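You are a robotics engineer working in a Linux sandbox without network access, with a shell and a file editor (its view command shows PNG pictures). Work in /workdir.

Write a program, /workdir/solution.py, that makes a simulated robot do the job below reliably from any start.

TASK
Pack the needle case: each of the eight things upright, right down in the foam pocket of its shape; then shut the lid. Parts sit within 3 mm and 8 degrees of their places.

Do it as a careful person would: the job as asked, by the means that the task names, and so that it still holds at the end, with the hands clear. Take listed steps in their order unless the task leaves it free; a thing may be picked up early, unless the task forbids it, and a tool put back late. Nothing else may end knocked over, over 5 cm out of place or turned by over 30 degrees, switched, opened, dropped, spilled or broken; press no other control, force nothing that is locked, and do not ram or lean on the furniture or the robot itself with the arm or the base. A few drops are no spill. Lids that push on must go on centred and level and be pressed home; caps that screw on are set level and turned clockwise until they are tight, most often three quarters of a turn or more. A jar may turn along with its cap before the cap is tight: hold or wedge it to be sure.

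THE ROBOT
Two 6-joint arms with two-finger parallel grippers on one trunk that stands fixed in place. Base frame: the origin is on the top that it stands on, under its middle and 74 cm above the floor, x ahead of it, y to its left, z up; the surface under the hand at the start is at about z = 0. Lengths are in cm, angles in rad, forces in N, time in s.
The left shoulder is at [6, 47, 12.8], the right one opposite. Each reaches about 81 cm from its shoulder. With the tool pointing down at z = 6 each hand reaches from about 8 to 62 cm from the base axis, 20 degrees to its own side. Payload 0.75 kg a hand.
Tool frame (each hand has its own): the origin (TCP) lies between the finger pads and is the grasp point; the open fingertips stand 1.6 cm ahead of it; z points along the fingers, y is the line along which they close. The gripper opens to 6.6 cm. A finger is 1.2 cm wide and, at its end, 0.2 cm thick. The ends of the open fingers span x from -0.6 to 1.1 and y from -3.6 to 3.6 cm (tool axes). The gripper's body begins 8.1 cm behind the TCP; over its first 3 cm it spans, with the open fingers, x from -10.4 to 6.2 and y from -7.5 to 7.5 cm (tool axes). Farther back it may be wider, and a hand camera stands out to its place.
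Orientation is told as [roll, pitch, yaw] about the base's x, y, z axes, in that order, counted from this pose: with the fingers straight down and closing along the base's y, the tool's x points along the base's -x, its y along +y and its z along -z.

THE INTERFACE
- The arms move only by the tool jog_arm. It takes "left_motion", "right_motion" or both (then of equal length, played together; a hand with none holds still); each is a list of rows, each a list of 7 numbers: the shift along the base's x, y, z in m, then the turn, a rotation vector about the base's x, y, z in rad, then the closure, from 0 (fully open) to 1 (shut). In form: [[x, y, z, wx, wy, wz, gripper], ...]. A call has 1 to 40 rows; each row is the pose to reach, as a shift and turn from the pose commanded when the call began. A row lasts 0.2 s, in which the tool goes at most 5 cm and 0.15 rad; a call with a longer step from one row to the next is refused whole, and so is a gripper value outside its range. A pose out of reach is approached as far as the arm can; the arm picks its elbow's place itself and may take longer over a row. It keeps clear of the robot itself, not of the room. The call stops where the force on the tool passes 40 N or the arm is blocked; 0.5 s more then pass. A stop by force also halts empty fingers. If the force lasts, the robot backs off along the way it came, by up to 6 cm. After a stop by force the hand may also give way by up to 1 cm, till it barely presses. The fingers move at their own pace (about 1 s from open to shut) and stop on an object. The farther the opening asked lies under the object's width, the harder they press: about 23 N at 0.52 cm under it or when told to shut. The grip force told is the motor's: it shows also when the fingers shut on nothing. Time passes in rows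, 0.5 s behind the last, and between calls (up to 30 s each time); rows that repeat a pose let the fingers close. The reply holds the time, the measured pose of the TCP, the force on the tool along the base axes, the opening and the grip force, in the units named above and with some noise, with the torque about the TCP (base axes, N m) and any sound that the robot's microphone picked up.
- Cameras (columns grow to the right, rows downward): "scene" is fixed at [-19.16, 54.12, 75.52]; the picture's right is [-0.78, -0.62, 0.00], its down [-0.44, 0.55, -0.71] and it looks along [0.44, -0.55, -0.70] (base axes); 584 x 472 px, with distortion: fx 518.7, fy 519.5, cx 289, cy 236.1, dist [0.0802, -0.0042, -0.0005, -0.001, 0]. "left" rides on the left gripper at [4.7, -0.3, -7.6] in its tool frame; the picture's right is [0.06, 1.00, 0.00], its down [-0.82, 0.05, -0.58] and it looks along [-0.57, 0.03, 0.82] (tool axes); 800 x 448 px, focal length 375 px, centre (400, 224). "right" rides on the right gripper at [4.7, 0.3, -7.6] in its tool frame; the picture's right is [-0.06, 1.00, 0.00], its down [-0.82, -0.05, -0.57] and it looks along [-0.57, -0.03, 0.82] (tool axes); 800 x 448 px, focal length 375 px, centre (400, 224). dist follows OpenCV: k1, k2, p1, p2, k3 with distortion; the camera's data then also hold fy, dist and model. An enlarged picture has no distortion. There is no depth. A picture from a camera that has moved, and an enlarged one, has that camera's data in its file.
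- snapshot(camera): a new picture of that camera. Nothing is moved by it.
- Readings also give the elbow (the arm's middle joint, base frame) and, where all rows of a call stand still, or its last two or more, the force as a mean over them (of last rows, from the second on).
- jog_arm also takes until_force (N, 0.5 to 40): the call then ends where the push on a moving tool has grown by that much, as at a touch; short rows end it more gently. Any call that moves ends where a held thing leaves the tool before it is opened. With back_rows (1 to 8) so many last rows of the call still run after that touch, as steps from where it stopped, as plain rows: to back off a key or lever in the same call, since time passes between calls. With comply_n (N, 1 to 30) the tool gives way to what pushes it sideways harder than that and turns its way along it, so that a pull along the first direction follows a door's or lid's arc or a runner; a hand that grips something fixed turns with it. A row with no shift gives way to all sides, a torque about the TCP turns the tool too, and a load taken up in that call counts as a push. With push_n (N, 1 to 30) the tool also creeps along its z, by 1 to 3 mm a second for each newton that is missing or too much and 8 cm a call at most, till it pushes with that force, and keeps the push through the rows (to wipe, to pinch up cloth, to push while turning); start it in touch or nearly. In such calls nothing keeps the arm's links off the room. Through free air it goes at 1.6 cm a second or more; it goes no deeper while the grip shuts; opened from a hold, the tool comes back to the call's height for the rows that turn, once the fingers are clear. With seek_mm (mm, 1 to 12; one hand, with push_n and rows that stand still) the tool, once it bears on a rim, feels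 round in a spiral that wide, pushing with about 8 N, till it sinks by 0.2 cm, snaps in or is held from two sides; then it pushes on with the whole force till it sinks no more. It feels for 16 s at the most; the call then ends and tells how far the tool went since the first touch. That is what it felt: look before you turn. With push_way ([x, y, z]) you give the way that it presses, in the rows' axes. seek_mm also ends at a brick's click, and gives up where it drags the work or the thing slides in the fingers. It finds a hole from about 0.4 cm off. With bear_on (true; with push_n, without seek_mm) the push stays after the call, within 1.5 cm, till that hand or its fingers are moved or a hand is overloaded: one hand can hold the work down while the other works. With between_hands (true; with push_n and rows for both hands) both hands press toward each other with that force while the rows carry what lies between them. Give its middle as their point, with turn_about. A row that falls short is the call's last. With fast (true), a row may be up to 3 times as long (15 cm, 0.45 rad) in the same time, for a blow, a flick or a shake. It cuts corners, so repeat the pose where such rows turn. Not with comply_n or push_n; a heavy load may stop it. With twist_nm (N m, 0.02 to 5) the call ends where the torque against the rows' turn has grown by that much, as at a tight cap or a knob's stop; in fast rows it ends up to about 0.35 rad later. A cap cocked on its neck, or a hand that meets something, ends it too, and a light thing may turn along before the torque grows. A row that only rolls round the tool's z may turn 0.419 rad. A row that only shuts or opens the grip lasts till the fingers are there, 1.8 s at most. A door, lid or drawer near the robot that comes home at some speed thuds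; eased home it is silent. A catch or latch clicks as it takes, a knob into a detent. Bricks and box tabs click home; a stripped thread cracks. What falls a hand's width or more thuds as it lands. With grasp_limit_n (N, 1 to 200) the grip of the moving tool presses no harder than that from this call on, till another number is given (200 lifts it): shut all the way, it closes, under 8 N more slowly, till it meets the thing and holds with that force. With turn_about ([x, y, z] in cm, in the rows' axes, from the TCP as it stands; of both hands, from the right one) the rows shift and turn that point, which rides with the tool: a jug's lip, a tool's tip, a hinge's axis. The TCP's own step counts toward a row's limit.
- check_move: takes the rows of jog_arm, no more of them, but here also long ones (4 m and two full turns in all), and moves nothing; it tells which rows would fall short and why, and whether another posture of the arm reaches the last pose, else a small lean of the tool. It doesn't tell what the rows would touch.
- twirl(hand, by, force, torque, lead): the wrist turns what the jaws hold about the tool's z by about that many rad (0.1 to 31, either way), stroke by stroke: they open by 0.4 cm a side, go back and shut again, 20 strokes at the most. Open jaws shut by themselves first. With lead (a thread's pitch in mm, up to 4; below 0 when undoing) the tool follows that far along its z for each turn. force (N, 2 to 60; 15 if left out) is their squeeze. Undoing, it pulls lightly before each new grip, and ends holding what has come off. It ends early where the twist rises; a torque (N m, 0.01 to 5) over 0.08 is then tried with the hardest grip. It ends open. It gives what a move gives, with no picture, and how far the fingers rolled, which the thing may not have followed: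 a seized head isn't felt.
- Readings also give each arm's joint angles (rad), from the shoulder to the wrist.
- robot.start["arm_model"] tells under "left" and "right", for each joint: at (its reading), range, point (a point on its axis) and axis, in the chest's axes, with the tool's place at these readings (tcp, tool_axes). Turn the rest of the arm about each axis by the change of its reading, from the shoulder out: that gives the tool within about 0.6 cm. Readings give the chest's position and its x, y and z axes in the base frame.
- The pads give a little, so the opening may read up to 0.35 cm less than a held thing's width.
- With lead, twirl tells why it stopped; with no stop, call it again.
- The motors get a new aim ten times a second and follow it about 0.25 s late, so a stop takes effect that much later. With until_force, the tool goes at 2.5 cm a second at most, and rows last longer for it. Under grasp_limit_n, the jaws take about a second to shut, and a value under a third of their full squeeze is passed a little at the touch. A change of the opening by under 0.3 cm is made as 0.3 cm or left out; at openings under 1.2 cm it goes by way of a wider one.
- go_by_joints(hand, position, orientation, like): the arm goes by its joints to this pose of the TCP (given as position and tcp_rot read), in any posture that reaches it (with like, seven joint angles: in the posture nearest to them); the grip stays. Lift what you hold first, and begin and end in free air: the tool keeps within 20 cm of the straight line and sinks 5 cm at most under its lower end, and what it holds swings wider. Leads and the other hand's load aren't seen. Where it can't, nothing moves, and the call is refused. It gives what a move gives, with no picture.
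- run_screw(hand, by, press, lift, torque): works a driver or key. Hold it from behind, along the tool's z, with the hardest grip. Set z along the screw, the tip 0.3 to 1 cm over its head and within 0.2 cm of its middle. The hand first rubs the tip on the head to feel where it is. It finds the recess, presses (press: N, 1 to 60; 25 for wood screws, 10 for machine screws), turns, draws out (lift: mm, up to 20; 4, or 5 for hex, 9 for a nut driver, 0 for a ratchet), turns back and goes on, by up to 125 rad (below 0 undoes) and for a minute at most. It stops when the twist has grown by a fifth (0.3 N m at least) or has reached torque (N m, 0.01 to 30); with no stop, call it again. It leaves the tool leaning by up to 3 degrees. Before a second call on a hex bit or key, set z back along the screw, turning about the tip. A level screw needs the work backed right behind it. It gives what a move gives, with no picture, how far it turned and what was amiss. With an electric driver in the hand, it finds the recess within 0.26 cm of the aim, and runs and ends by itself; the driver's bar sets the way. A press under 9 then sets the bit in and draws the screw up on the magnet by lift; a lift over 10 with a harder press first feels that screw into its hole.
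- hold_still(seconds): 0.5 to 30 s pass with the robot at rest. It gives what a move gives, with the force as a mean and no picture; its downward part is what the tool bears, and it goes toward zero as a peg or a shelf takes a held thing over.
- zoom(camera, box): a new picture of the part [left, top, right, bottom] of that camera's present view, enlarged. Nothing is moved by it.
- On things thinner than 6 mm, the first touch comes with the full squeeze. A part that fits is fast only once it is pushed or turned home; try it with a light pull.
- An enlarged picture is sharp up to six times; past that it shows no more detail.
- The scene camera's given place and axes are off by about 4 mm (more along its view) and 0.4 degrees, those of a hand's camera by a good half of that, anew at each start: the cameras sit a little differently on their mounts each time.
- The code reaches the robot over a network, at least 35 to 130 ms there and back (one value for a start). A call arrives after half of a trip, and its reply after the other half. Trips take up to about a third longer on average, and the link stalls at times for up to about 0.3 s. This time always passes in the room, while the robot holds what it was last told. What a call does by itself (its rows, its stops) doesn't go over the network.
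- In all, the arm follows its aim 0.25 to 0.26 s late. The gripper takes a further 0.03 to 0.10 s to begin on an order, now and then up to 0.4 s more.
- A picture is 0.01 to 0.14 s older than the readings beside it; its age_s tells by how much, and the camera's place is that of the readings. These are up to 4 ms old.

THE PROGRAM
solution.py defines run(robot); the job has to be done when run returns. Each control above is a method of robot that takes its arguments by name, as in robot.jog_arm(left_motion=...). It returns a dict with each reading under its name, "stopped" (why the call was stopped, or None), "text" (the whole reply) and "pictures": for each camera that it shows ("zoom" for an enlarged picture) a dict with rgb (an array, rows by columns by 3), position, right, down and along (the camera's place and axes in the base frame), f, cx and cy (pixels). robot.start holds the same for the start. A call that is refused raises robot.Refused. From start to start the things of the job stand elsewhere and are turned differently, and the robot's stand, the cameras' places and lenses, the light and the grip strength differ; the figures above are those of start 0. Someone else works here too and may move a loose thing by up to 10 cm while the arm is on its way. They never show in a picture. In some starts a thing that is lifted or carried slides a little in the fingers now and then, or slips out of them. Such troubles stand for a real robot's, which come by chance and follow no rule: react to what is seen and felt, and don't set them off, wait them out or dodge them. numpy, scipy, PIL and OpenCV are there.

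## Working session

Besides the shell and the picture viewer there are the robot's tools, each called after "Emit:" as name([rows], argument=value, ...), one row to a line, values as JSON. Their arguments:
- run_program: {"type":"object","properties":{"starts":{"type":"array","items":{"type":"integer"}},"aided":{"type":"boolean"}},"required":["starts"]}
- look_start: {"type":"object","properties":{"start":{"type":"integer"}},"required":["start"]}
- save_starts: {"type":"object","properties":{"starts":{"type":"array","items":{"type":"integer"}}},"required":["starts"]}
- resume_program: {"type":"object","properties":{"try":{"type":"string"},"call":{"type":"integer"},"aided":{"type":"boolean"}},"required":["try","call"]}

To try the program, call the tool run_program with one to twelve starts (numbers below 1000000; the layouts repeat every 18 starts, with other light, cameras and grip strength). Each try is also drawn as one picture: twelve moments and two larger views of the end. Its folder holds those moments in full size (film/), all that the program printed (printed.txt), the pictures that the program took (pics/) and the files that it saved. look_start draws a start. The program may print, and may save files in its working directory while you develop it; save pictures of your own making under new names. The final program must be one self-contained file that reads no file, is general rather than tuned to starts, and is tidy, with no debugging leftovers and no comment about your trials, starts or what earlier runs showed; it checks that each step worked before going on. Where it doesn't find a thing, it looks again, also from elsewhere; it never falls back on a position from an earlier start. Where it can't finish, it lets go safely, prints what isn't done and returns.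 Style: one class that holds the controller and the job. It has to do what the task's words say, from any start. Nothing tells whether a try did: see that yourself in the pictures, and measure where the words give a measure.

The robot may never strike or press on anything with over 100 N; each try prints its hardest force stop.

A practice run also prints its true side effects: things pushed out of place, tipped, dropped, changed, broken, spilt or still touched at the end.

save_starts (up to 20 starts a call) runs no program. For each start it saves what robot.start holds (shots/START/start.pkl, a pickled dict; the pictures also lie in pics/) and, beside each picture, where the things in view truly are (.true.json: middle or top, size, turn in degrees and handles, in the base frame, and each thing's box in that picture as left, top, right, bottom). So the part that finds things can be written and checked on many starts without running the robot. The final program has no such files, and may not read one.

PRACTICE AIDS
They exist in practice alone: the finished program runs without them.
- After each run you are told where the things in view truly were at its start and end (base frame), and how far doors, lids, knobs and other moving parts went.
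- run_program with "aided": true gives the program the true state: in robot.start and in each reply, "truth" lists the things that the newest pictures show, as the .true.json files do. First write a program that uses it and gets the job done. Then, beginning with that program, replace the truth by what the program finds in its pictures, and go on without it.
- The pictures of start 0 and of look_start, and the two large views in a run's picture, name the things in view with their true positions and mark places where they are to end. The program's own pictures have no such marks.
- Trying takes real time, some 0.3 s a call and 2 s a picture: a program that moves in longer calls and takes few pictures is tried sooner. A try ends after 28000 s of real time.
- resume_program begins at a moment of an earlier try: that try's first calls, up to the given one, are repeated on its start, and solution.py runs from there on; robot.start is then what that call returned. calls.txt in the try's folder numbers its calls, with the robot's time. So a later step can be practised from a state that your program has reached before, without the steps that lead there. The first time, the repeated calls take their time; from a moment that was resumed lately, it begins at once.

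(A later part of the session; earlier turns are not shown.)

```bash
cd /workdir && cat src/00_head.py && cat src/30_seeing.py
```

```text
"""Packs the needle case and shuts its lid.

Lengths are in cm, angles in rad, and poses are 4 x 4 matrices in the base frame. The arms read their
poses wrongly by some degrees, so the case, whose shape is known, serves to calibrate the arms and the
cameras. Each thing is then measured on the table, in the fingers and in its pocket.
"""
from types import SimpleNamespace as Record

import cv2
import numpy as np
from scipy.sparse.csgraph import dijkstra
from scipy.spatial.transform import Rotation

# ---------------------------------------------------------------------------------------------- geometry

X, Y, Z = 0, 1, 2


def shift(x=0.0, y=0.0, z=0.0):
    """A translation; arrays give a stack of them."""
    offset = np.stack(np.broadcast_arrays(x, y, z), -1)
    pose = np.tile(np.eye(4), offset.shape[:-1] + (1, 1))
    pose[..., :3, 3] = offset
    return pose


def turn(axis, angle):
    """A rotation about a coordinate axis; an array gives a stack of them."""
    pose = np.tile(np.eye(4), np.shape(angle) + (1, 1))
    i, j = (axis + 1) % 3, (axis + 2) % 3
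    pose[..., i, i] = pose[..., j, j] = np.cos(angle)
    pose[..., j, i] = np.sin(angle)
    pose[..., i, j] = -np.sin(angle)
    return pose


def nudge(step):
    """The pose of a shift and a rotation vector, given as six numbers."""
    step = np.array(step, float)
    pose = shift(step[..., 0], step[..., 1], step[..., 2])
    pose[..., :3, :3] = Rotation.from_rotvec(step[..., 3:].reshape(-1, 3)).as_matrix().reshape(step.shape[:-1] + (3, 3))
    return pose


def change(start, end):
    """The shift and the rotation vector, in base axes, that lead from one pose to another."""
    spin = Rotation.from_matrix(end[..., :3, :3] @ np.swapaxes(start[..., :3, :3], -1, -2))
    return np.concatenate([end[..., :3, 3] - start[..., :3, 3], spin.as_rotvec()], -1)


def moved(pose, step):
    """The pose after such a change."""
    result = nudge(step) @ pose
    result[..., :3, 3] = pose[..., :3, 3] + np.asarray(step)[..., :3]
    return result


def inverse(pose):
    return np.linalg.inv(pose)


def carry(pose, points):
    """Points (n x 3) taken through a pose or a stack of poses."""
    return np.atleast_2d(points) @ np.swapaxes(pose[..., :3, :3], -1, -2) + pose[..., None, :3, 3]


def length(vectors):
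    return np.linalg.norm(vectors, axis=-1)


def grid(*values):
    """All combinations of the values, one to a row."""
    return np.stack(np.meshgrid(*values, indexing='ij'), -1).reshape(-1, len(values)).astype(float)


CORNERS = grid([-1, 1], [-1, 1], [-1, 1])


def circle(count):
    return np.linspace(0, 2 * np.pi, count, endpoint=False)


def box(pose, half, radius=0.0):
    """An obstacle: a box that is padded all round by the radius."""
    return Record(into=inverse(pose), half=np.array(half, float), radius=radius)


def distances(points, boxes):
    """How far each point lies outside the nearest of the boxes."""
    flat = points.reshape(-1, 3).T.astype(np.float32)
    least = np.full(flat.shape[1], 99.0, np.float32)
    for solid in boxes:
        into, half = solid.into.astype(np.float32), solid.half.astype(np.float32)
        beyond = np.abs(into[:3, :3] @ flat + into[:3, 3:]) - half[:, None]
        outside = np.sqrt((np.maximum(beyond, 0) ** 2).sum(0))
        least = np.minimum(least, outside + np.minimum(beyond.max(0), 0) - solid.radius)
    return least.reshape(points.shape[:-1])


def hidden(eye, points, boxes):
    """Whether a box lies between the eye and each point."""
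    hit = np.zeros(np.broadcast_shapes(np.shape(eye), points.shape)[:-1], bool)
    for solid in boxes:
        start, half = carry(solid.into, eye), solid.half + solid.radius
        way = carry(solid.into, points) - start + 1e-9
        first, second = (-half - start) / way, (half - start) / way
        enter, leave = np.minimum(first, second).max(-1), np.maximum(first, second).min(-1)
        hit |= (enter < leave) & (enter < 1) & (leave > 0)
    return hit


def cheapest_way(prices, price_of):
    """The cheapest way from node 0 to node 1, or None. The prices of the legs are low guesses, and a
    function gives the true price of those that are worth it."""
    known = np.zeros(prices.shape, bool)
    while True:
        totals, onward = dijkstra(prices, indices=1, return_predecessors=True)
        if np.isinf(totals[0]):
            return None
        way = [0]
        while way[-1] != 1:
            way.append(onward[way[-1]])
        if known[way[:-1], way[1:]].all():
            return way
        for i, j in zip(way, way[1:]):
            if not known[i, j]:
                prices[i, j] = prices[j, i] = price_of(i, j)
                known[i, j] = known[j, i] = True
            if np.isinf(prices[i, j]):
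                break


# ---------------------------------------------------------------------------------------------- the robot

ARMS = ('left', 'right')
SIDE = {'left': 1, 'right': -1}
JOINT_SIGNS = {'left': np.array([-1, 1, 1, -1, 1, -1]), 'right': np.ones(6)}
SHOULDER_X, SHOULDER_Y, SHOULDER_Z = 6.0, 47.0, 12.8
UPPER_ARM, ELBOW_OFFSET, FOREARM, HAND = 30.0, 6.0, 30.0, 19.97
LOWEST = np.array([-2.6, -1.6, 0.42, -2.4, 0.25, -2.9])
HIGHEST = np.array([2.6, 1.17, 2.9, 2.4, 2.1, 2.9])
SAG = np.array([0, -0.025, -0.004, 0, 0, 0])
PLAY = np.array([0.005, 0.010, 0.006, 0.002, 0.002, 0.005])
OPEN = 6.6
DOWN = turn(Y, np.pi)
PINCH = shift(0.37, 0.0, 1.5)
HOVER, BACK = shift(z=4.5), shift(z=-4.5)
TAKING_ROOM, LEAVING_ROOM = 1.6, 0.8

# Balls (x, y, z, radius) in the tool frame that cover the hand. A finger's y counts from its pad.
FINGER_BALLS = np.array([[x, y, z, radius] for xs, y, z, radius in (
    ((0.0, 0.75), 0.1, 1.45, 0.15), ((-0.1, 0.7), 0.35, 0.7, 0.5), ((-0.35, 0.7), 0.65, -0.5, 0.85),
    ((-0.6, 0.75), 1.05, -2.0, 1.2), ((-1.1, 0.3, 1.7), 1.4, -4.0, 1.6), ((-1.0, 1.7), 1.4, -6.2, 1.8)) for x in xs])
HAND_BALLS = np.array([[x, y, -9.6, 2.3] for x in (-1.4, 1.4) for y in (-6, -3, 0, 3, 6)] + [
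    [4.7, 0, -8.3, 2.2], [-8.6, -1.1, -9.9, 2.4], [-8.6, 1.1, -9.9, 2.4], [-6.8, 0, -12.2, 3.4],
    [0, 0, -13, 4.3], [0, 0, -16.5, 4.2], [0, 0, -20, 4.5]])
FINGER_SHAPES = [np.array([[0.87, 0.18, 1.58], [0.87, 0, 1.58], [-0.13, 0, 1.6], [-0.13, 0.18, 1.6],
                           [-2.5, 0.65, -4.9], [2.15, 3.05, -4.9], [2.15, 0.65, -4.9], [-2.5, 3.05, -4.9]]),
                 np.array([[x, y, z] for x, z in ((1.5, -2), (2.85, -4.3), (3.0, -5.3), (-1, -4.5), (1, -6))
                           for y in (0.45, 1.0 - 0.4 * z)])]
MAST = [box(shift(z=2.5), (0, 0, 2.5), 5.8), box(shift(-7.9, 0, 31) @ turn(Y, -0.3), (0, 0, 27), 3.0)]
FEET = [box(shift(SHOULDER_X - 5, side * SHOULDER_Y), (5, 0, 6), 10.7) for side in SIDE.values()]


def limbs(arm, joints):
    """The poses of upper arm, forearm and tool at these joint angles."""
    waist, shoulder, elbow, roll, pitch, twist = np.moveaxis(joints, -1, 0)
    upper = shift(SHOULDER_X, SIDE[arm] * SHOULDER_Y, SHOULDER_Z) @ turn(Z, waist) @ turn(Y, shoulder)
    fore = upper @ shift(ELBOW_OFFSET, 0, UPPER_ARM) @ turn(Y, elbow)
    return upper, fore, fore @ shift(z=FOREARM) @ turn(Z, roll) @ turn(Y, pitch) @ turn(Z, twist) @ shift(z=HAND)


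def tool_pose(arm, joints):
    return limbs(arm, joints)[2]


def solve_joints(arm, tool):
    """The joint angles that put the tool at a pose; not numbers where it is out of reach."""
    wrist = tool[..., :3, 3] - HAND * tool[..., :3, Z] - [SHOULDER_X, SIDE[arm] * SHOULDER_Y, SHOULDER_Z]
    upper, offset = np.hypot(UPPER_ARM, ELBOW_OFFSET), np.arctan2(ELBOW_OFFSET, UPPER_ARM)
    cosine = (length(wrist) ** 2 - upper ** 2 - FOREARM ** 2) / (2 * upper * FOREARM)
    bend = np.arccos(np.where(np.abs(cosine) <= 1, cosine, np.nan))
    waist = np.arctan2(wrist[..., Y], wrist[..., X])
    shoulder = (np.arctan2(length(wrist[..., :2]), wrist[..., Z]) - offset
                - np.arctan2(FOREARM * np.sin(bend), upper + FOREARM * cosine))
    rest = turn(Y, -shoulder - bend - offset) @ turn(Z, -waist) @ tool
    return np.stack([waist, shoulder, bend + offset, np.arctan2(rest[..., Y, Z], rest[..., X, Z]),
                     np.arccos(np.clip(rest[..., Z, Z], -1, 1)), np.arctan2(rest[..., Z, Y], -rest[..., Z, X])], -1)


def reserve(joints):
    """How far the joints stay from their limits; negative where a pose can't be reached."""
    return np.nan_to_num(np.minimum(joints - LOWEST, HIGHEST - joints).min(-1), nan=-1.0)


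def arm_balls(arm, joints, gap):
    """Centres and radii of balls that cover the arm."""
    upper, fore, tool = limbs(arm, joints)
    parts = [(tool @ shift(y=side * gap / 2), FINGER_BALLS * [1, side, 1, 1]) for side in (1, -1)]
    parts += [(tool, HAND_BALLS), (fore, grid([0], [0], np.arange(0, 30, 4.5), [4.5])),
              (upper, grid([0], [0], [14, 22, 29], [5.0]))]
    return (np.concatenate([carry(pose, balls[:, :3]) for pose, balls in parts], -2),
            np.concatenate([balls[:, 3] for _, balls in parts]))


# ---------------------------------------------------------------------------------------------- the things

def lathe(*profile):
    """Points on a turned shape, from (radius, height) pairs."""
    return np.array([[r * np.cos(angle), r * np.sin(angle), z] for r, z in profile for angle in circle(40)])


def block(half_x, half_y, low, high, fillet):
    """Points on a box with rounded edges."""
    ways = np.array([way for way in grid(range(3), range(3), range(3)) if way.max() == 2])
    corner = np.array([half_x, half_y, (high - low) / 2]) - fillet + fillet * ways / length(ways)[:, None]
    return np.vstack([corner * signs for signs in CORNERS]) + [0, 0, (low + high) / 2]


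def grip(width, height, slide=0.0, across=Y, lean=np.pi, price=0.0):
    """Ways to pinch a thing across an axis: tool poses in its frame, each with the width and a price."""
    leans, slides = grid(np.arange(-lean, lean, np.pi / 36), np.unique(np.linspace(-slide, slide, 5))).T
    axes = {X: [turn(Z, np.pi / 2)], Y: [np.eye(4)], Z: [turn(X, np.pi / 2), turn(X, -np.pi / 2)]}[across]
    return [Record(pose=shift(x, 0, height) @ axis @ turn(Y, angle) @ DOWN @ inverse(PINCH), width=width,
                   price=price + 0.5 * abs(x)) for axis in axes for angle, x in zip(leans, slides)]


# Lowest and highest hue in degrees, and least saturation.
COLOURS = {'maroon': (-35, -3, 0.3), 'red': (-8, 11, 0.42), 'orange': (12, 36, 0.38), 'wood': (11, 37, 0.33),
           'brass': (33, 58, 0.38), 'yellow': (36, 66, 0.35), 'green': (105, 165, 0.3), 'blue': (-160, -122, 0.3)}

# A thing stands on the origin of its frame, with its length along x, and looks the same in so many
# turns about z. It is a stack of convex slabs, each with its colour if that isn't black or white.
ROUND = 24
WEIGHT = Record(
    name='record weight', half=np.array([2.6, 2.6, 1.95]), turns=ROUND, colour='brass',
    slabs=[(lathe((2.57, 0), (2.6, 0.03), (2.6, 1.77), (2.57, 1.8)), 'brass'),
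           (lathe((1.2, 1.8), (1.2, 3.81), (1.11, 3.9)), 'brass')],
    grips=grip(2.4, 2.6, lean=np.pi / 3) + grip(5.2, 0.9, price=3.0))
CENTRE = Record(
    name='record centre', half=np.array([1.9, 1.9, 1.3]), turns=ROUND, colour='red',
    slabs=[(lathe((1.85, 0), (1.9, 0.05), (1.9, 2.08), (1.6, 2.35), (1.0, 2.5), (0.36, 2.6)), 'red'),
           (lathe((0.36, 2.6), (0.36, 2.61)), None)],
    grips=grip(3.8, 1.55, lean=np.pi / 3) + grip(3.8, 0.9, price=3.0))
BOTTLE = Record(
    name='stylus cleaner bottle', half=np.array([1.2, 1.2, 2.8]), turns=ROUND, colour='green',
    slabs=[(lathe((1.1, 0), (1.2, 0.1), (1.2, 1.15)), 'green'), (lathe((1.21, 1.15), (1.21, 2.95)), None),
           (lathe((1.2, 2.95), (1.2, 3.72), (0.81, 4.1)), 'green'),
           (lathe((0.81, 4.1), (0.81, 5.5), (0.71, 5.6)), 'green')],
    grips=grip(1.6, 4.65, lean=np.pi / 3) + grip(2.4, 2.6, price=3.0))
BRUSH = Record(
    name='record brush', half=np.array([4.2, 1.1, 1.7]), turns=2, colour='wood',
    slabs=[(block(4.07, 0.97, 0, 0.8, 0.1), 'maroon'), (block(4.2, 1.1, 0.8, 3.4, 0.4), 'wood')],
    grips=grip(2.2, 2.15, slide=2.4) + grip(2.2, 1.4, price=3.0) + grip(3.4, 1.7, slide=2.4, across=Z, price=3.0))
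STYLUS_BOX = Record(
    name='stylus box', half=np.array([1.6, 1.6, 1.7]), turns=4, colour='orange',
    slabs=[(block(1.6, 1.6, 0, 3.4, 0.16), 'orange'), (lathe((1.08, 3.4), (1.08, 3.41)), None)],
    grips=grip(3.2, 2.2) + grip(3.2, 1.6, price=3.0))
DRIVE = Record(
    name='music drive', half=np.array([2.9, 0.8, 2.2]), turns=2, colour='blue',
    slabs=[(block(2.9, 0.8, 0, 4.4, 0.24), 'blue')],
    grips=grip(1.6, 3.2, slide=1.6) + grip(5.8, 3.2, across=X, price=3.0)
    + grip(1.6, 2.2, price=3.0) + grip(5.8, 2.2, across=X, price=4.0))
KINDS = (WEIGHT, CENTRE, BOTTLE, BRUSH, STYLUS_BOX, DRIVE)


def middle(thing):
    return carry(thing.pose, [0, 0, thing.kind.half[Z]])[0]


def thing_box(thing):
    return box(thing.pose @ shift(z=thing.kind.half[Z]), thing.kind.half)


def same_place(first, second):
    """Whether two sightings take up the same room."""
    return (length(middle(first) - middle(second)) < 3.0
            or min(distances(middle(a), [thing_box(b)]) for a, b in ((first, second), (second, first))) < 1.0)


def alike(kind):
    """The turns after which a thing looks the same."""
    return turn(Z, circle(kind.turns))


def resting(kind):
    """The ways in which a thing can lie with its middle over the origin, each with the number of
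    quarter turns in the fingers that it takes to stand it up."""
    ways = [(np.eye(4), 0), (turn(Y, np.pi / 2), 1), (turn(Y, np.pi), 2)]
    if kind.turns == 2:
        ways.append((turn(X, np.pi / 2), 1 if 2 * kind.half[X] < OPEN else 2))
    return [(shift(z=np.abs(way[Z, :3]) @ kind.half) @ way @ shift(z=-kind.half[Z]), steps) for way, steps in ways]


def lying_poses(kind):
    """Poses that cover those ways, turned all round."""
    poses = []
    for way, _ in resting(kind):
        turns = kind.turns if abs(way[Z, Z]) > 0.5 else 1
        poses += list(turn(Z, circle(ROUND)[:ROUND // turns]) @ way)
    return poses


def lies_alike(kind, first, second):
    """Whether a thing has the same side up at two poses, and its top the same way if it doesn't stand."""
    same_side = kind.turns > 2 or abs(first[Z, :2] @ second[Z, :2]) + first[Z, Z] * second[Z, Z] > 0.9
    return same_side and first[:3, Z] @ second[:3, Z] > 0.9


# ---------------------------------------------------------------------------------------------- the case

# The case's frame lies on the table under the middle of the foam, with y toward the hinge.
CASE_X, CASE_Y, RIM_Z, RIM_WIDTH, FOAM_Z = 13.53, 8.04, 4.58, 0.48, 4.2
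CHAMFER, CLEARANCE = 0.155, 0.08
HINGE = shift(0, 8.3, 4.6)
LID_OPEN, LID_LENGTH, LID_DEPTH = np.radians(110), 16.34, 3.5
POCKETS = [(WEIGHT, shift(-9.0, 3.5, 2.8)), (CENTRE, shift(-2.0, 3.5, 3.2)), (CENTRE, shift(4.2, 3.5, 3.2)),
           (BOTTLE, shift(9.8, 3.8, 1.2)), (BRUSH, shift(-7.4, -3.7, 2.6)), (STYLUS_BOX, shift(0.4, -3.5, 2.6)),
           (STYLUS_BOX, shift(5.4, -3.5, 2.6)), (DRIVE, shift(10.3, -3.2, 1.8) @ turn(Z, np.pi / 2))]
< truncated lines 320-345 >
...oint offsets, camera mounts, the case's x, y and yaw, and what is amiss in a single view.
OFFSETS = {'left': slice(0, 6), 'right': slice(6, 12)}
MOUNTS = {'left': slice(12, 18), 'right': slice(18, 24), 'scene': slice(24, 30)}
CASE, VIEW = slice(30, 33), slice(33, 39)
VIEW_SPREAD = np.array([0.04] * 3 + [0.0012] * 3)
SPREAD = np.r_[[0.02, 0.01, 0.01, 0.04, 0.025, 0.04] * 2, ([0.3] * 3 + [0.005] * 3) * 2, [0.6] * 3, [0.008] * 3,
               20, 20, 1, VIEW_SPREAD]

    # ------------------------------------------------------------------------------------------ looking

    @staticmethod
    def white_of(rgb):
        """A camera's colour cast and lack of light, from the bright parts of a picture of the grey table."""
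        colours = cv2.blur(rgb, (5, 5)).reshape(-1, 3) + 1.0
        bright = colours[colours.sum(1) >= np.percentile(colours.sum(1), 70)]
        return np.median(bright / np.maximum(bright.mean(1, keepdims=True), 120), 0)

    @staticmethod
    def camera_of(picture):
        axes = np.c_[picture['right'], picture['down'], picture['along']]
        return nudge(np.r_[picture['position'], Rotation.from_matrix(axes).as_rotvec()])

    def camera_pose(self, view, bias):
        pose = view.given @ nudge(bias[..., MOUNTS[view.camera]]) @ nudge(bias[..., VIEW])
        if view.camera == 'scene':
            return pose
        return tool_pose(view.camera, view.joints + bias[..., OFFSETS[view.camera]]) @ pose

    def look(self, camera):
        """Takes a picture."""
        picture = self.robot.snapshot(camera=camera)['pictures'][camera]
        self.whites[camera].append(self.white_of(picture['rgb']))
        return self.view_of(camera, picture)

    def look_closer(self, view, thing, margin=0.7):
        """Takes an enlarged picture of a thing; it is also exposed for that part alone."""
        pixels = pixels_of(view, carry(thing.pose @ shift(z=thing.kind.half[Z]), CORNERS * (thing.kind.half + margin)))
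        size = np.array(view.free.shape[::-1])
        half = np.clip(np.ptp(np.clip(pixels, 0, size), axis=0) / 2, 0.16 * size, size / 2)
        centre = np.clip((np.clip(pixels.min(0), 0, size) + np.clip(pixels.max(0), 0, size)) / 2, half, size - half)
        part = np.r_[centre - half, centre + half].round().astype(int).tolist()
        return self.view_of(view.camera, self.robot.zoom(camera=view.camera, box=part)['pictures']['zoom'])

    def view_of(self, camera, picture):
        """A picture without cast or distortion, with its camera's pose and the part that the fingers cover."""
        white = np.median(self.whites[camera], 0).astype(np.float32)
        image, focal = picture['rgb'] / white, picture['f']
        centre = np.array([picture['cx'], picture['cy']]) - 0.5
        if 'dist' in picture:
            lens, ideal = (np.array([[focal, 0, centre[0]], [0, fy, centre[1]], [0, 0, 1]])
                           for fy in (picture['fy'], focal))
            image = cv2.undistort(image, lens, np.array(picture['dist']), None, ideal)
        image = cv2.GaussianBlur(image, (0, 0), 0.7)
        smooth = cv2.GaussianBlur(image, (0, 0), 0.7)
        glare = (smooth * white > 244) & (smooth.min(2) < 0.8 * smooth.max(2))[..., None]
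        view = Record(camera=camera, image=image, smooth=smooth, glare=glare, masks={}, focal=focal, centre=centre,
                      given=self.camera_of(picture), free=np.ones(image.shape[:2], np.uint8))
        if camera != 'scene':
            view.joints, view.gap = self.read_joints(camera), self.reading[camera + '_finger_gap']
            view.given = inverse(tool_pose(camera, view.joints)) @ view.given
            view.mount = view.given @ nudge(self.bias[MOUNTS[camera]])
            for shape in FINGER_SHAPES:
                for side in SIDE.values():
                    points = (shape + [0, view.gap / 2, 0]) * [1, side, 1]
                    paint(view.free, project(view, carry(inverse(view.mount), points)), 0)
            view.free = cv2.erode(view.free, np.ones((int(focal / 25),) * 2))
        view.pose = self.camera_pose(view, self.bias)
        return view

    @staticmethod
    def shows(view, points, boxes):
        """Whether points lie in the picture, covered neither by a box nor by a finger."""
        local = carry(inverse(view.pose), points)
        pixels = project(view, local)
        inside = ((pixels > 3) & (pixels < np.array(view.free.shape[::-1]) - 4)).all(-1)
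        column, row = np.moveaxis(np.where(inside[..., None], pixels, 0).astype(int), -1, 0)
        free = view.free[row, column] > 0
        if view.camera != 'scene':
            free |= np.abs(carry(view.mount, local)[..., Y]) < view.gap / 2 + 0.3
        return inside & free & ~hidden(view.pose[..., None, :3, 3], points, boxes)

    def covers(self, view, case=True):
        """The boxes of the large things that can hide others in a view."""
        boxes = list(MAST)
        if self.case_known:
            boxes += self.lid_boxes(self.lid_angle) + (self.case_boxes()[:1] if case else [])
        for arm in ARMS if view.camera == 'scene' else ():
            centres, radii = arm_balls(arm, self.joints(arm), OPEN)
            boxes += [box(shift(*centre), (0, 0, 0), 0.6 * radius) for centre, radius in zip(centres, radii)]
        return boxes

    def viewpoints(self, arm, targets, near, far, boxes=()):
        """Clear tool poses that aim the arm's camera at the targets, and which of them it sees from each."""
        view, count = self.view_of(arm, self.robot.start['pictures'][arm]), 1500
        view.mount, view.gap = self.hands[arm].mount, 0.0
        azimuth, roll = self.random.uniform(0, 2 * np.pi, (2, count))
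        poses = turn(Z, azimuth) @ turn(Y, self.random.uniform(0, 0.8, count)) @ turn(Z, roll) @ DOWN
        ways = (poses @ view.mount)[:, :3, :3] @ [0, -0.2, 1]
        aims = (targets[self.random.integers(len(targets), size=count)] + 3 * targets.mean(0)) / 4
        poses[:, :3, 3] = aims - ways * self.random.uniform(near, far, (count, 1)) - (poses @ view.mount)[:, :3, 3]
        poses = poses[(reserve(solve_joints(arm, poses)) > 0.05) & (ways[:, Z] < -0.65)]
        poses = poses[self.clearances(arm, solve_joints(arm, poses), OPEN, self.obstacles()).min(-1) > 2][:200]
        view.pose = poses @ view.mount
        return poses, self.shows(view, targets, self.covers(view) + list(boxes))

    def visit(self, arm, poses, merits):
        """Takes a picture from the best of the tool poses that there is a way to."""
        for index in np.argsort(-merits)[:4]:
            try:
                self.travel(arm, poses[index])
                self.set_gap(arm, OPEN)
                return self.look(arm)
            except self.Trouble:
                continue
        raise self.Trouble(f'the {arm} camera can reach no place to look from')

    # ------------------------------------------------------------------------------------------ the room and the case

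    def find_walls(self, view):
        """Puts walls where the bright table ends, ahead of the robot and to its right."""
        brightness = np.log(view.image.mean(2) + 8)
        self.walls = []
        for axis, sign, reaches, along in ((X, 1, np.arange(56, 86, 0.5), np.arange(-50, 50.0)),
                                           (Y, -1, np.arange(49, 78, 0.5), np.arange(18, 60.0))):
            points = grid(sign * reaches, along, [0])[:, [axis, 1 - axis, Z]]
            lines = sample(brightness, pixels_of(view, points).reshape(len(reaches), -1, 2))
            seen = self.shows(view, points, []).reshape(lines.shape)
            drops = (np.clip(lines[:-6] - lines[6:], -0.6, 0.6) * (seen[:-6] & seen[6:])).sum(1)
            drops /= np.maximum((seen[:-6] & seen[6:]).sum(1), 12)
            edge = reaches[drops.argmax() + 3] if drops.max() > 0.3 else reaches[12]
            self.walls.append(box(shift(*np.eye(3)[axis] * sign * (edge - 1 + 500)), (500, 500, 500)))

    def search_case(self, view):
        """The pose at which the pattern of the pockets shows best in a view, or None."""
        cell, reach = 0.4, 40
        xs, ys, steps = np.arange(-5, 82, cell), np.arange(-40, 40, cell), cell * np.arange(-reach, reach + 1)
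        colours = ['yellow'] + [pocket.kind.colour for pocket in self.pockets if pocket.filled]
        coloured = sample(np.max([colour_mask(view, colour) for colour in colours], 0),
                          pixels_of(view, grid(xs, ys, [3.7])).reshape(len(xs), len(ys), 2))
        points = grid(steps, steps, [0])
        pattern = -0.6 * (np.abs(points[:, :2]) < [CASE_X, CASE_Y]).all(1)
        for pocket in self.pockets:
            pattern[pocket_margin(pocket.kind, carry(inverse(pocket.seat), points)) > 0] = 1
        pattern = pattern.reshape(len(steps), -1).astype(np.float32)
        best = (0.12 * np.sum(pattern > 0), None)
        for yaw in circle(120):
            turned = cv2.warpAffine(pattern, cv2.getRotationMatrix2D((reach, reach), np.degrees(yaw), 1), pattern.shape)
            _, score, _, (j, i) = cv2.minMaxLoc(cv2.matchTemplate(coloured, turned, cv2.TM_CCORR))
            if score > best[0]:
                best = (score, shift(xs[i + reach], ys[j + reach]) @ turn(Z, yaw))
        return best[1]

    def fit_case(self, view, guess=None):
        """Fits the case's edges in a view, from where it is expected or from a guess. If they fit, this
        improves the calibration and the case's pose."""
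        channels = np.dstack([view.image.mean(2), view.image[..., :2].min(2) - view.image[..., 2]])
        channels = channels / (cv2.blur(channels[..., 0], (31, 31))[..., None] + 20)
        boxes = self.covers(view, case=False) + self.thing_boxes()
        held = view.camera != 'scene' and self.hands[view.camera].held
        if held:
            boxes.append(thing_box(Record(kind=held.kind, pose=view.pose @ inverse(view.mount) @ held.pose)))

        def match(_, pose, radius):
            eye = carry(inverse(pose), view.pose[:3, 3])[0]
            points, normals, yellow = case_edges(eye, [pocket for pocket in self.pockets if not pocket.filled])
            keep = self.shows(view, carry(pose, points), []) & ~hidden(
                carry(self.case_pose(), eye), carry(self.case_pose(), points), boxes)
            points, normals, yellow = points[keep], normals[keep], yellow[keep]
            if not len(points):
                return pins(points, points[:, :2])
            pixels, ahead, inner = (pixels_of(view, carry(pose, points + 0.01 * way))
                                    for way in (0, np.cross([0, 0, 1], normals), normals))
            across = (ahead - pixels)[:, ::-1] * [1, -1] / length(ahead - pixels)[:, None]
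            across *= np.sign(((inner - pixels) * across).sum(1))[:, None]
            lines, offsets = profiles(channels, pixels, across, radius)
            lines = np.where(yellow[:, None], lines[..., 1], lines[..., 0])
            found, strength = peaks(lines[:, 2:] - lines[:, :-2], np.exp(-(offsets[1:-1] / radius) ** 2), offsets[1:-1])
            good = strength > 0.025
            return points[good], (pixels + found[:, None] * across)[good], across[good], len(points)

        def place(step):
            return view.pose @ inverse(self.camera_pose(view, self.bias + step)) @ self.case_pose(self.bias + step)

        stages = [(radius, match) for radius in (12, 8, 5, 3, 3)]
        if guess is not None:
            marks = grid([-9, 0, 9], [-4, 4], [3.7])
            stages.insert(0, (20, lambda *_: pins(marks, pixels_of(view, carry(guess, marks)))))
        step, doubt, fitting, sought = converge([view], place, self.doubt, stages)
        view.misses_case = sought > 100 and fitting < 0.35 * sought
        if fitting < max(50, 0.55 * sought):
            return False
        self.bias, self.doubt = self.bias + step, doubt
        view.pose = self.camera_pose(view, self.bias)
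        self.forget(VIEW, VIEW_SPREAD)
        self.bias[VIEW] = 0
        return True

    def forget(self, part, spread):
        """Treats some unknowns as known no better than to this spread."""
        self.doubt[part, :] = self.doubt[:, part] = 0
        self.doubt[part, part] = np.diag(spread ** 2)

    def locate_case(self, view, anew=False):
        """Searches a view for the case and fits it there; anew, it may be anywhere."""
        guess = self.search_case(view)
        if guess is None:
            return False
        before = self.bias, self.doubt
        if anew:
            self.bias, self.doubt = self.bias.copy(), self.doubt.copy()
            self.bias[CASE] = guess[X, 3], guess[Y, 3], np.arctan2(guess[Y, X], guess[X, X])
            self.forget(CASE, SPREAD[CASE])
        if self.fit_case(view, guess):
            self.case_known = True
            return True
        self.bias, self.doubt = before
        return False

    def watch_case(self, view):
        """Fits the case in a view, and breaks off the present step if the case is not where it was.
        The scene camera often sees little of it, so it has to find the case elsewhere to say so."""
        if self.fit_case(view) or not view.misses_case or self.case_doubted:
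            return
        before = self.bias, self.doubt
        found = self.locate_case(view if view.camera == 'scene' else self.look('scene'), anew=True)
        step = change(self.case_pose(before[0]), self.case_pose())
        if not found or length(step * [1, 1, 1, 0, 0, 15]) < 2.5:
            self.bias, self.doubt = before
            if view.camera == 'scene':
                return
            self.locate_case(view, anew=True)
        self.case_doubted = True
        raise self.Trouble('the case is not where it was')

    def calibrate(self, arm, count):
        """Looks at the case in postures that differ as much as they can, until so many views have fitted."""
        hand, postures = self.hands[arm], []
        for _ in range(count + 6):
            if self.case_known:
                targets = carry(self.case_pose(), grid(np.linspace(-13, 13, 7), np.linspace(-8, 8, 5), [RIM_Z + 0.1]))
                poses, seen = self.viewpoints(arm, targets, 20, 36)
            else:
                poses, seen = self.viewpoints(arm, grid(np.arange(14, 62, 4), np.arange(-20, 21, 4), [FOAM_Z]), 30, 50)
            joints = solve_joints(arm, poses)
            novelty = np.min([length((joints - old) * [2, 2, 2, 1.5, 1.5, 0.6]) for old in postures]
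                             + [np.full(len(poses), 2.0)], 0)
            view = self.visit(arm, poses, seen.mean(1) ** 2 * novelty)
            postures.append(view.joints)
            if (self.locate_case(view, anew=not self.case_known or self.case_doubted)
                    or (not hand.slack and self.fit_case(view))):
                hand.slack, self.case_doubted = max(0.0, hand.slack - 1), False
                count -= 1
                if not count:
                    return
        raise self.Trouble(f'the {arm} camera does not find the case')
```

```bash
cd /workdir && ls runs/029_start1100 && tail -40 runs/029_start1100/printed.txt | cut -c1-260; cat dev/wrap.py dev/whole.py
```

```text
calls.txt
d0043_obs.jpg
d0046_obs.jpg
d0050_obs.jpg
d0052_obs.jpg
d0054_obs.jpg
d0057_obs.jpg
d0062_obs.jpg
d0072_held.jpg
d0084_check.jpg
d0088_obs.jpg
d0098_held.jpg
d0111_obs.jpg
d0116_exam.jpg
d0119_exam.jpg
d0123_exam.jpg
d0129_obs.jpg
d0138_held.jpg
d0151_check.jpg
d0155_obs.jpg
d0165_held.jpg
d0179_obs.jpg
d0183_exam.jpg
d0186_exam.jpg
d0190_exam.jpg
d0195_obs.jpg
d0206_held.jpg
d0215_check.jpg
d0222_obs.jpg
d0233_held.jpg
d0245_check.jpg
d0251_obs.jpg
d0264_held.jpg
d0276_check.jpg
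d0279_obs.jpg
d0290_held.jpg
d0304_obs.jpg
d0310_exam.jpg
d0315_exam.jpg
d0320_exam.jpg
d0325_exam.jpg
d0329_exam.jpg
d0333_exam.jpg
d0338_obs.jpg
d0349_held.jpg
d0360_check.jpg
d0367_obs.jpg
d0380_held.jpg
d0389_obs.jpg
d0392_obs.jpg
d0394_obs.jpg
d0396_case.jpg
d0399_case.jpg
d0400_check.jpg
d0403_obs.jpg
d0415_held.jpg
d0427_check.jpg
d0431_check.jpg
d0434_check.jpg
d0437_check.jpg
d0440_check.jpg
d0443_check.jpg
d0446_check.jpg
d0449_check.jpg
d0455_check.jpg
exam123.pkl
exam190.pkl
exam320.pkl
exam333.pkl
film
film.png
log.txt
pics
printed.txt
solution.py
state.pkl
way108.pkl
way11.pkl
way111.pkl
way112.pkl
way116.pkl
way119.pkl
way124.pkl
way126.pkl
way13.pkl
way135.pkl
way152.pkl
way153.pkl
way16.pkl
way162.pkl
way176.pkl
way179.pkl
way183.pkl
way186.pkl
way19.pkl
way191.pkl
way192.pkl
way2.pkl
way203.pkl
way217.pkl
way22.pkl
way228.pkl
way23.pkl
way247.pkl
way249.pkl
way260.pkl
way27.pkl
way277.pkl
way286.pkl
way29.pkl
way3.pkl
way301.pkl
way304.pkl
way305.pkl
way310.pkl
way315.pkl
way32.pkl
way320.pkl
way322.pkl
way325.pkl
way329.pkl
way334.pkl
way335.pkl
way34.pkl
way346.pkl
way36.pkl
way362.pkl
way374.pkl
way386.pkl
way389.pkl
way390.pkl
way392.pkl
way394.pkl
way397.pkl
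way40.pkl
way401.pkl
way411.pkl
way427.pkl
way43.pkl
way431.pkl
way434.pkl
way437.pkl
way440.pkl
way443.pkl
way446.pkl
way449.pkl
way451.pkl
way456.pkl
way46.pkl
way463.pkl
way465.pkl
way475.pkl
way48.pkl
way487.pkl
way498.pkl
way5.pkl
way50.pkl
way52.pkl
way54.pkl
way58.pkl
way60.pkl
way68.pkl
way8.pkl
way85.pkl
way94.pkl
Fall
END 8 True setbacks 12
import sys, time, pickle, traceback, builtins; sys.path.insert(0,'/workdir')
from packer import *
import packer
np.set_printoptions(precision=2,suppress=True,linewidth=200)
NAME={k.name:k for k in KINDS}
LOG=open('log.txt','w')
def log(*a): print(*a,file=LOG,flush=True)
packer.print=log
def short(k): return k.name.split()[-1]
class Spy:
    """counts calls and keeps the newest truth"""
    def __init__(s,r): s.r=r; s.start=r.start; s.n=0; s.truth=r.start.get('truth'); s.Refused=r.Refused; s.case=[t for t in s.truth or [] if t['name']=='needle case']
    def __getattr__(s,name):
        def f(**kw):
            s.n+=1; o=getattr(s.r,name)(**kw)
            if o.get('truth') is not None:
                s.truth=o['truth']; c=[t for t in s.truth if t['name']=='needle case']
                if c and s.case and (c[0]['centre'],c[0]['yaw'])!=(s.case[0]['centre'],s.case[0]['yaw']): log(f'[{s.n}] TRUECASE moved',s.case[0]['centre'],s.case[0]['yaw'],c[0]['centre'],c[0]['yaw'])
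                s.case=c or s.case
                for t in s.truth:
                    if 'now' in t and abs(t['now']-s.__dict__.get('lid',110))>.15: log(f'[{s.n}] LID',t['now']); s.lid=t['now']
            if o.get('stopped'): log(f'[{s.n}] STOPPED',o['stopped'][:90])
            t=[l for l in o['text'].split('\n') if 'every row' not in l and any(w in l for w in ('reach','sound','hear','click','thud'))]
            if t: log(f'[{s.n}] TEXT',t)
            return o
        return f
class Dev(Packer):
    pics=True; verbose=False
    def __init__(s,robot):
        super().__init__(Spy(robot)); s.k=0; s.lastfit=None
    def p(s,*a): log(f'[{s.robot.n}]',*a)
    def true_of(s,kind,near):
        c=[t for t in (s.robot.truth or []) if t['name']==kind.name]
        return min(c,key=lambda t:length(np.array(t['centre'])-near)) if c else None
    def look(s,camera):
        v=super().look(camera); v.n=s.robot.n; s.lastview=v; return v
    def look_closer(s,view,thing,*a):
        v=super().look_closer(view,thing,*a); v.n=s.robot.n; s.lastview=v; return v
    def save(s,view,tag,fits=(),case=False):
        if not s.pics: return
        im=np.clip(view.image[:,:,::-1]*1.2,0,255).astype(np.uint8).copy()
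        for f in fits:
            for P,uv,c in s.silhouette(view,f.kind,f.pose): cv2.polylines(im,[cv2.convexHull(np.clip(uv*16,-99999,99999).astype(np.int32))],True,(255,255,0),1,shift=4)
        if case and s.case_known:
            C=s.case_pose(); P,_,y=case_edges(carry(inverse(C),view.pose[:3,3])[0],[k for k in s.pockets if not k.filled]); P=carry(C,P); ok=s.shows(view,P,s.lid_boxes(s.lid_angle))
            for u in pixels_of(view,P[ok]): cv2.circle(im,(int(round(u[0])),int(round(u[1]))),1,(255,0,255),-1)
        cv2.imwrite(f'd{getattr(view,"n",0):04d}_{tag}.jpg',im,[cv2.IMWRITE_JPEG_QUALITY,80])
    def fit_case(s,view,guess=None):
        b=s.case_pose(); v0=view.pose.copy(); ok=super().fit_case(view,guess); n=packer.converge.last[2:]
        if n[1]>40 and (s.verbose or (not ok and n[1]>90) or length(change(b,s.case_pose())[:2])>.3): s.p('case',view.camera,ok,int(n[0]),n[1],'cam',change(v0,view.pose)*[1,1,1,57,57,57],'case',change(b,s.case_pose())[[0,1,5]]*[1,1,57])
        if (not ok and n[1]>80): s.save(view,'case',case=True)
        return ok
    def tell(s,t):
        m=middle(t); tr=s.true_of(t.kind,m); tilt=np.degrees(np.arccos(np.clip(t.pose[2,2],-1,1)))
        return '%s(%.1f,%.1f %.2f/%.1f%s%s%s%s)'%(short(t.kind),m[0],m[1],t.score,t.seen,'' if t.sure else '?','' if tilt<10 else ' UP%s'%t.pose[:3,2].round(1),' err%.1f'%length(m-tr['centre']) if tr else '',' WRONG%d'%tr['tilt'] if tr and abs(tr['tilt']-tilt)>10 else '')
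    def observe(s,view,*a):
        th=super().observe(view,*a)
        s.p('obs',view.camera,*map(s.tell,th)); s.save(view,'obs',th); return th
    def look_at(s,*a):
        v=super().look_at(*a); s.seenfrom=getattr(s,'seenfrom',[])[-2:]+[v]; return v
    def examine(s,thing):
        n=len(s.loose)
        try: super().examine(thing)
        finally:
            ok=len(s.loose)==n
            s.p('EXAMINE',s.tell(s.loose[-1]) if ok else 'lost',*['%.3f-%.2f'%(f.merit,s.sinking(f)) for f in s.fits[-5:]])
            for v in s.seenfrom: s.save(v,'exam',s.loose[-1:] if ok else [s.lastfit])
            if s.pics: pickle.dump(dict(views=[{k:(x.astype(np.float16) if k=='image' else x) for k,x in vars(v).items() if k not in('smooth','masks')} for v in s.seenfrom],thing=(thing.kind.name,thing.pose),bias=s.bias,filled=[k.filled for k in s.pockets],truth=s.true_of(thing.kind,middle(thing))),open(f'exam{s.robot.n}.pkl','wb'))
    def fit_thing(s,*a,**k):
        f=super().fit_thing(*a,**k); s.prevfit=s.lastfit; s.lastfit=f; s.fits=getattr(s,'fits',[])[-5:]+[f]; return f
    def measure_held(s,arm):
        h=s.hands[arm].held; b=h.pose.copy()
        try: return super().measure_held(arm)
        finally:
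            if s.holding(arm) and not sys.exc_info()[0]:
                v=s.lastview; f=Record(kind=h.kind,pose=v.pose@inverse(v.mount)@h.pose); m=middle(f); tr=s.true_of(h.kind,m); A,B=s.prevfit,s.lastfit; Hh=shift(z=h.kind.half[2])
                s.p('held',short(h.kind),'SLIP' if h.anchor is h.pose else '','%.2f/%d/%.2f %.2f/%d/%.2f'%(A.score,A.fitting,A.share,B.score,B.fitting,B.share),'d',change(b@Hh,h.pose@Hh)[[0,1,2,4]]*[1,1,1,57],*(['err',s.rel(m)-s.trel(tr['centre']),'tilt %.1f vs'%np.degrees(np.arccos(min(1,f.pose[2,2]))),tr['tilt']] if tr else []))
                s.save(v,'held',[f],True)
    def rel(s,m): return carry(inverse(s.case_pose()),m)[0]
    def trel(s,m): return carry(inverse(truecase(s.robot.case)),m)[0]
    def press(s,arm,pose,height):
        n=s.robot.n; ok=super().press(arm,pose,height); s.p('press %.1f'%height,ok,s.robot.n-n,change(pose@PINCH,s.tool(arm)@PINCH)[:3]); return ok
    def sits_right(s,pocket,views):
        ok=super().sits_right(pocket,views)
        f=s.lastfit; seat=s.seated(pocket); tr=s.true_of(pocket.kind,middle(seat))
        s.p('CHECK',short(pocket.kind),ok,'%.2f'%f.score,change(seat.pose,f.pose)[:5]*[1,1,1,57,57],*(['true',s.trel(tr['centre'])-s.rel(middle(seat)),tr['tilt']] if tr else []))
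        s.save(views[-1],'check',[f],True); return ok
    def settle(s,arm,pose,*a,**k):
        n=s.robot.n; m=super().settle(arm,pose,*a,**k)
        if s.verbose or length(m[:2])>.2: s.p('settle',s.robot.n-n,m)
        return m
    def glide(s,arm,pose,pace=0.7,free=True):
        super().glide(arm,pose,pace,free)
        if not free and (s.verbose or length(change(pose@PINCH,s.tool(arm)@PINCH)[:2])>.35): s.p('contact glide',change(pose@PINCH,s.tool(arm)@PINCH)*[1,1,1,57,57,57],s.reading[arm+'_ft_force'])
    def next_move(s):
        m=super().next_move(); pk=m.pocket
        if m: s.p('=== MOVE',short(pk.kind),m.arm,'%.1f'%m.price,'direct' if m.direct else 'RELAY %s %s'%(m.goal.pose[:3,3],m.goal.pose[:3,2]),'w',m.grip.width,'lean %.0f'%np.degrees(np.arccos(-m.grip.pose[2,2])))
        return m
    def advance(s):
        try: super().advance()
        except Exception as e:
            if not isinstance(e,s.Trouble): log('CRASH',traceback.format_exc()); builtins.print('CRASH',repr(e))
            s.p('at',' < '.join(f.name for f in traceback.extract_tb(sys.exc_info()[2])[::-1] if 'wrap' not in f.filename)); raise
    def dump(s,tag,**extra):
        flat=lambda t:t and dict(vars(t),kind=t.kind.name)
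        pickle.dump(dict(reading={k:v for k,v in s.reading.items() if k!='pictures'},bias=s.bias,doubt=s.doubt,walls=s.walls,loose=[flat(t) for t in s.loose],filled=[k.filled for k in s.pockets],lid=s.lid_angle,hands={a:dict(vars(h),held=flat(h.held)) for a,h in s.hands.items()},**extra),open(f'{tag}{s.robot.n}.pkl','wb'))
    def route(s,arm,goal):
        try: way=super().route(arm,goal)
        except s.Trouble: s.dump('route',arm=arm,goal=goal); raise
        s.dump('way',arm=arm,way=way); return way
    def swing_lid(s): s.p('=== LID'); super().swing_lid()
_cv=packer.converge
def _conv(*a,**k): _conv.last=_cv(*a,**k); return _conv.last
packer.converge=_conv
def truecase(T):
    c=[t for t in T if t['name']=='needle case'][0]; return shift(*c['centre'][:2])@turn(Z,np.radians(c['yaw']))@shift(0,1.4)
import sys; sys.path.insert(0,'/workdir/dev')
from wrap import *
def run(robot):
    d=Dev(robot)
    try: d.work()
    except Exception: traceback.print_exc(file=LOG); print(traceback.format_exc()[-400:])
    d.p('END',[int(k.filled) for k in d.pockets],d.shut,'setbacks',d.setbacks,'cpu %.0f'%time.process_time())
    print('END',sum(k.filled for k in d.pockets),d.shut,'setbacks',d.setbacks)
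    pickle.dump({k:v for k,v in d.__dict__.items() if k in('bias','doubt','walls','whites')},open('state.pkl','wb'))
```

```bash
cd /workdir && grep -n "=== LID" -A30 runs/029_start1100/log.txt | cut -c1-220; sed -n '455,505p' runs/029_start1100/calls.txt | cut -c1-200
```

```text
96:[455] === LID
97-[461] LID 2.6
98-[469] LID 1.9
99-[471] LID 1.6
100-[472] LID -0.0
101-[472] STOPPED stopped in row 4 (left hand): the force on the tool passed its limit at 40 N (the readings
102-[472] TEXT ['heard: click']
103-[472] at command < drive < press_lid < shut_lid < advance
104-Setback: the left arm did not finish its move (stopped in row 4 (left hand): the force on the tool passed its limit at 40 N (the readings are from after the stop)).
105-[484] STOPPED stopped in row 4 (left hand): the force on the tool passed its limit at 44 N (the readings
106-[484] at command < drive < press_lid < shut_lid < advance
107-Setback: the left arm did not finish its move (stopped in row 4 (left hand): the force on the tool passed its limit at 44 N (the readings are from after the stop)).
108-The case is packed and shut.
109-[500] END [1, 1, 1, 1, 1, 1, 1, 1] True setbacks 12 cpu 78
455 978.5 s zoom
456 981.0 s jog_arm
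457 983.6 s jog_arm
458 989.4 s jog_arm
459 996.5 s jog_arm
460 998.9 s jog_arm
461 1004.4 s jog_arm
462 1007.2 s jog_arm
463 1009.1 s jog_arm
464 1018.6 s jog_arm
465 1021.7 s jog_arm
466 1025.4 s jog_arm
467 1029.9 s jog_arm
468 1031.1 s jog_arm
469 1032.4 s jog_arm
470 1033.8 s jog_arm
471 1035.1 s jog_arm
472 1036.4 s jog_arm
473 1038.2 s jog_arm
474 1039.6 s jog_arm
475 1040.9 s jog_arm
476 1042.3 s jog_arm
477 1043.2 s jog_arm
478 1044.6 s jog_arm
479 1045.9 s jog_arm
480 1047.3 s jog_arm
481 1048.8 s jog_arm
482 1050.1 s jog_arm
483 1051.5 s jog_arm
484 1052.9 s jog_arm
485 1054.3 s jog_arm
486 1055.4 s jog_arm
487 1056.8 s jog_arm
488 1059.7 s jog_arm
489 1068.2 s jog_arm
490 1073.0 s jog_arm
491 1074.1 s jog_arm
492 1075.5 s jog_arm
493 1076.8 s jog_arm
494 1078.2 s jog_arm
495 1079.5 s jog_arm
496 1080.9 s jog_arm
497 1084.0 s jog_arm
498 1086.2 s jog_arm
499 1095.2 s jog_arm
500 1097.6 s jog_arm
```

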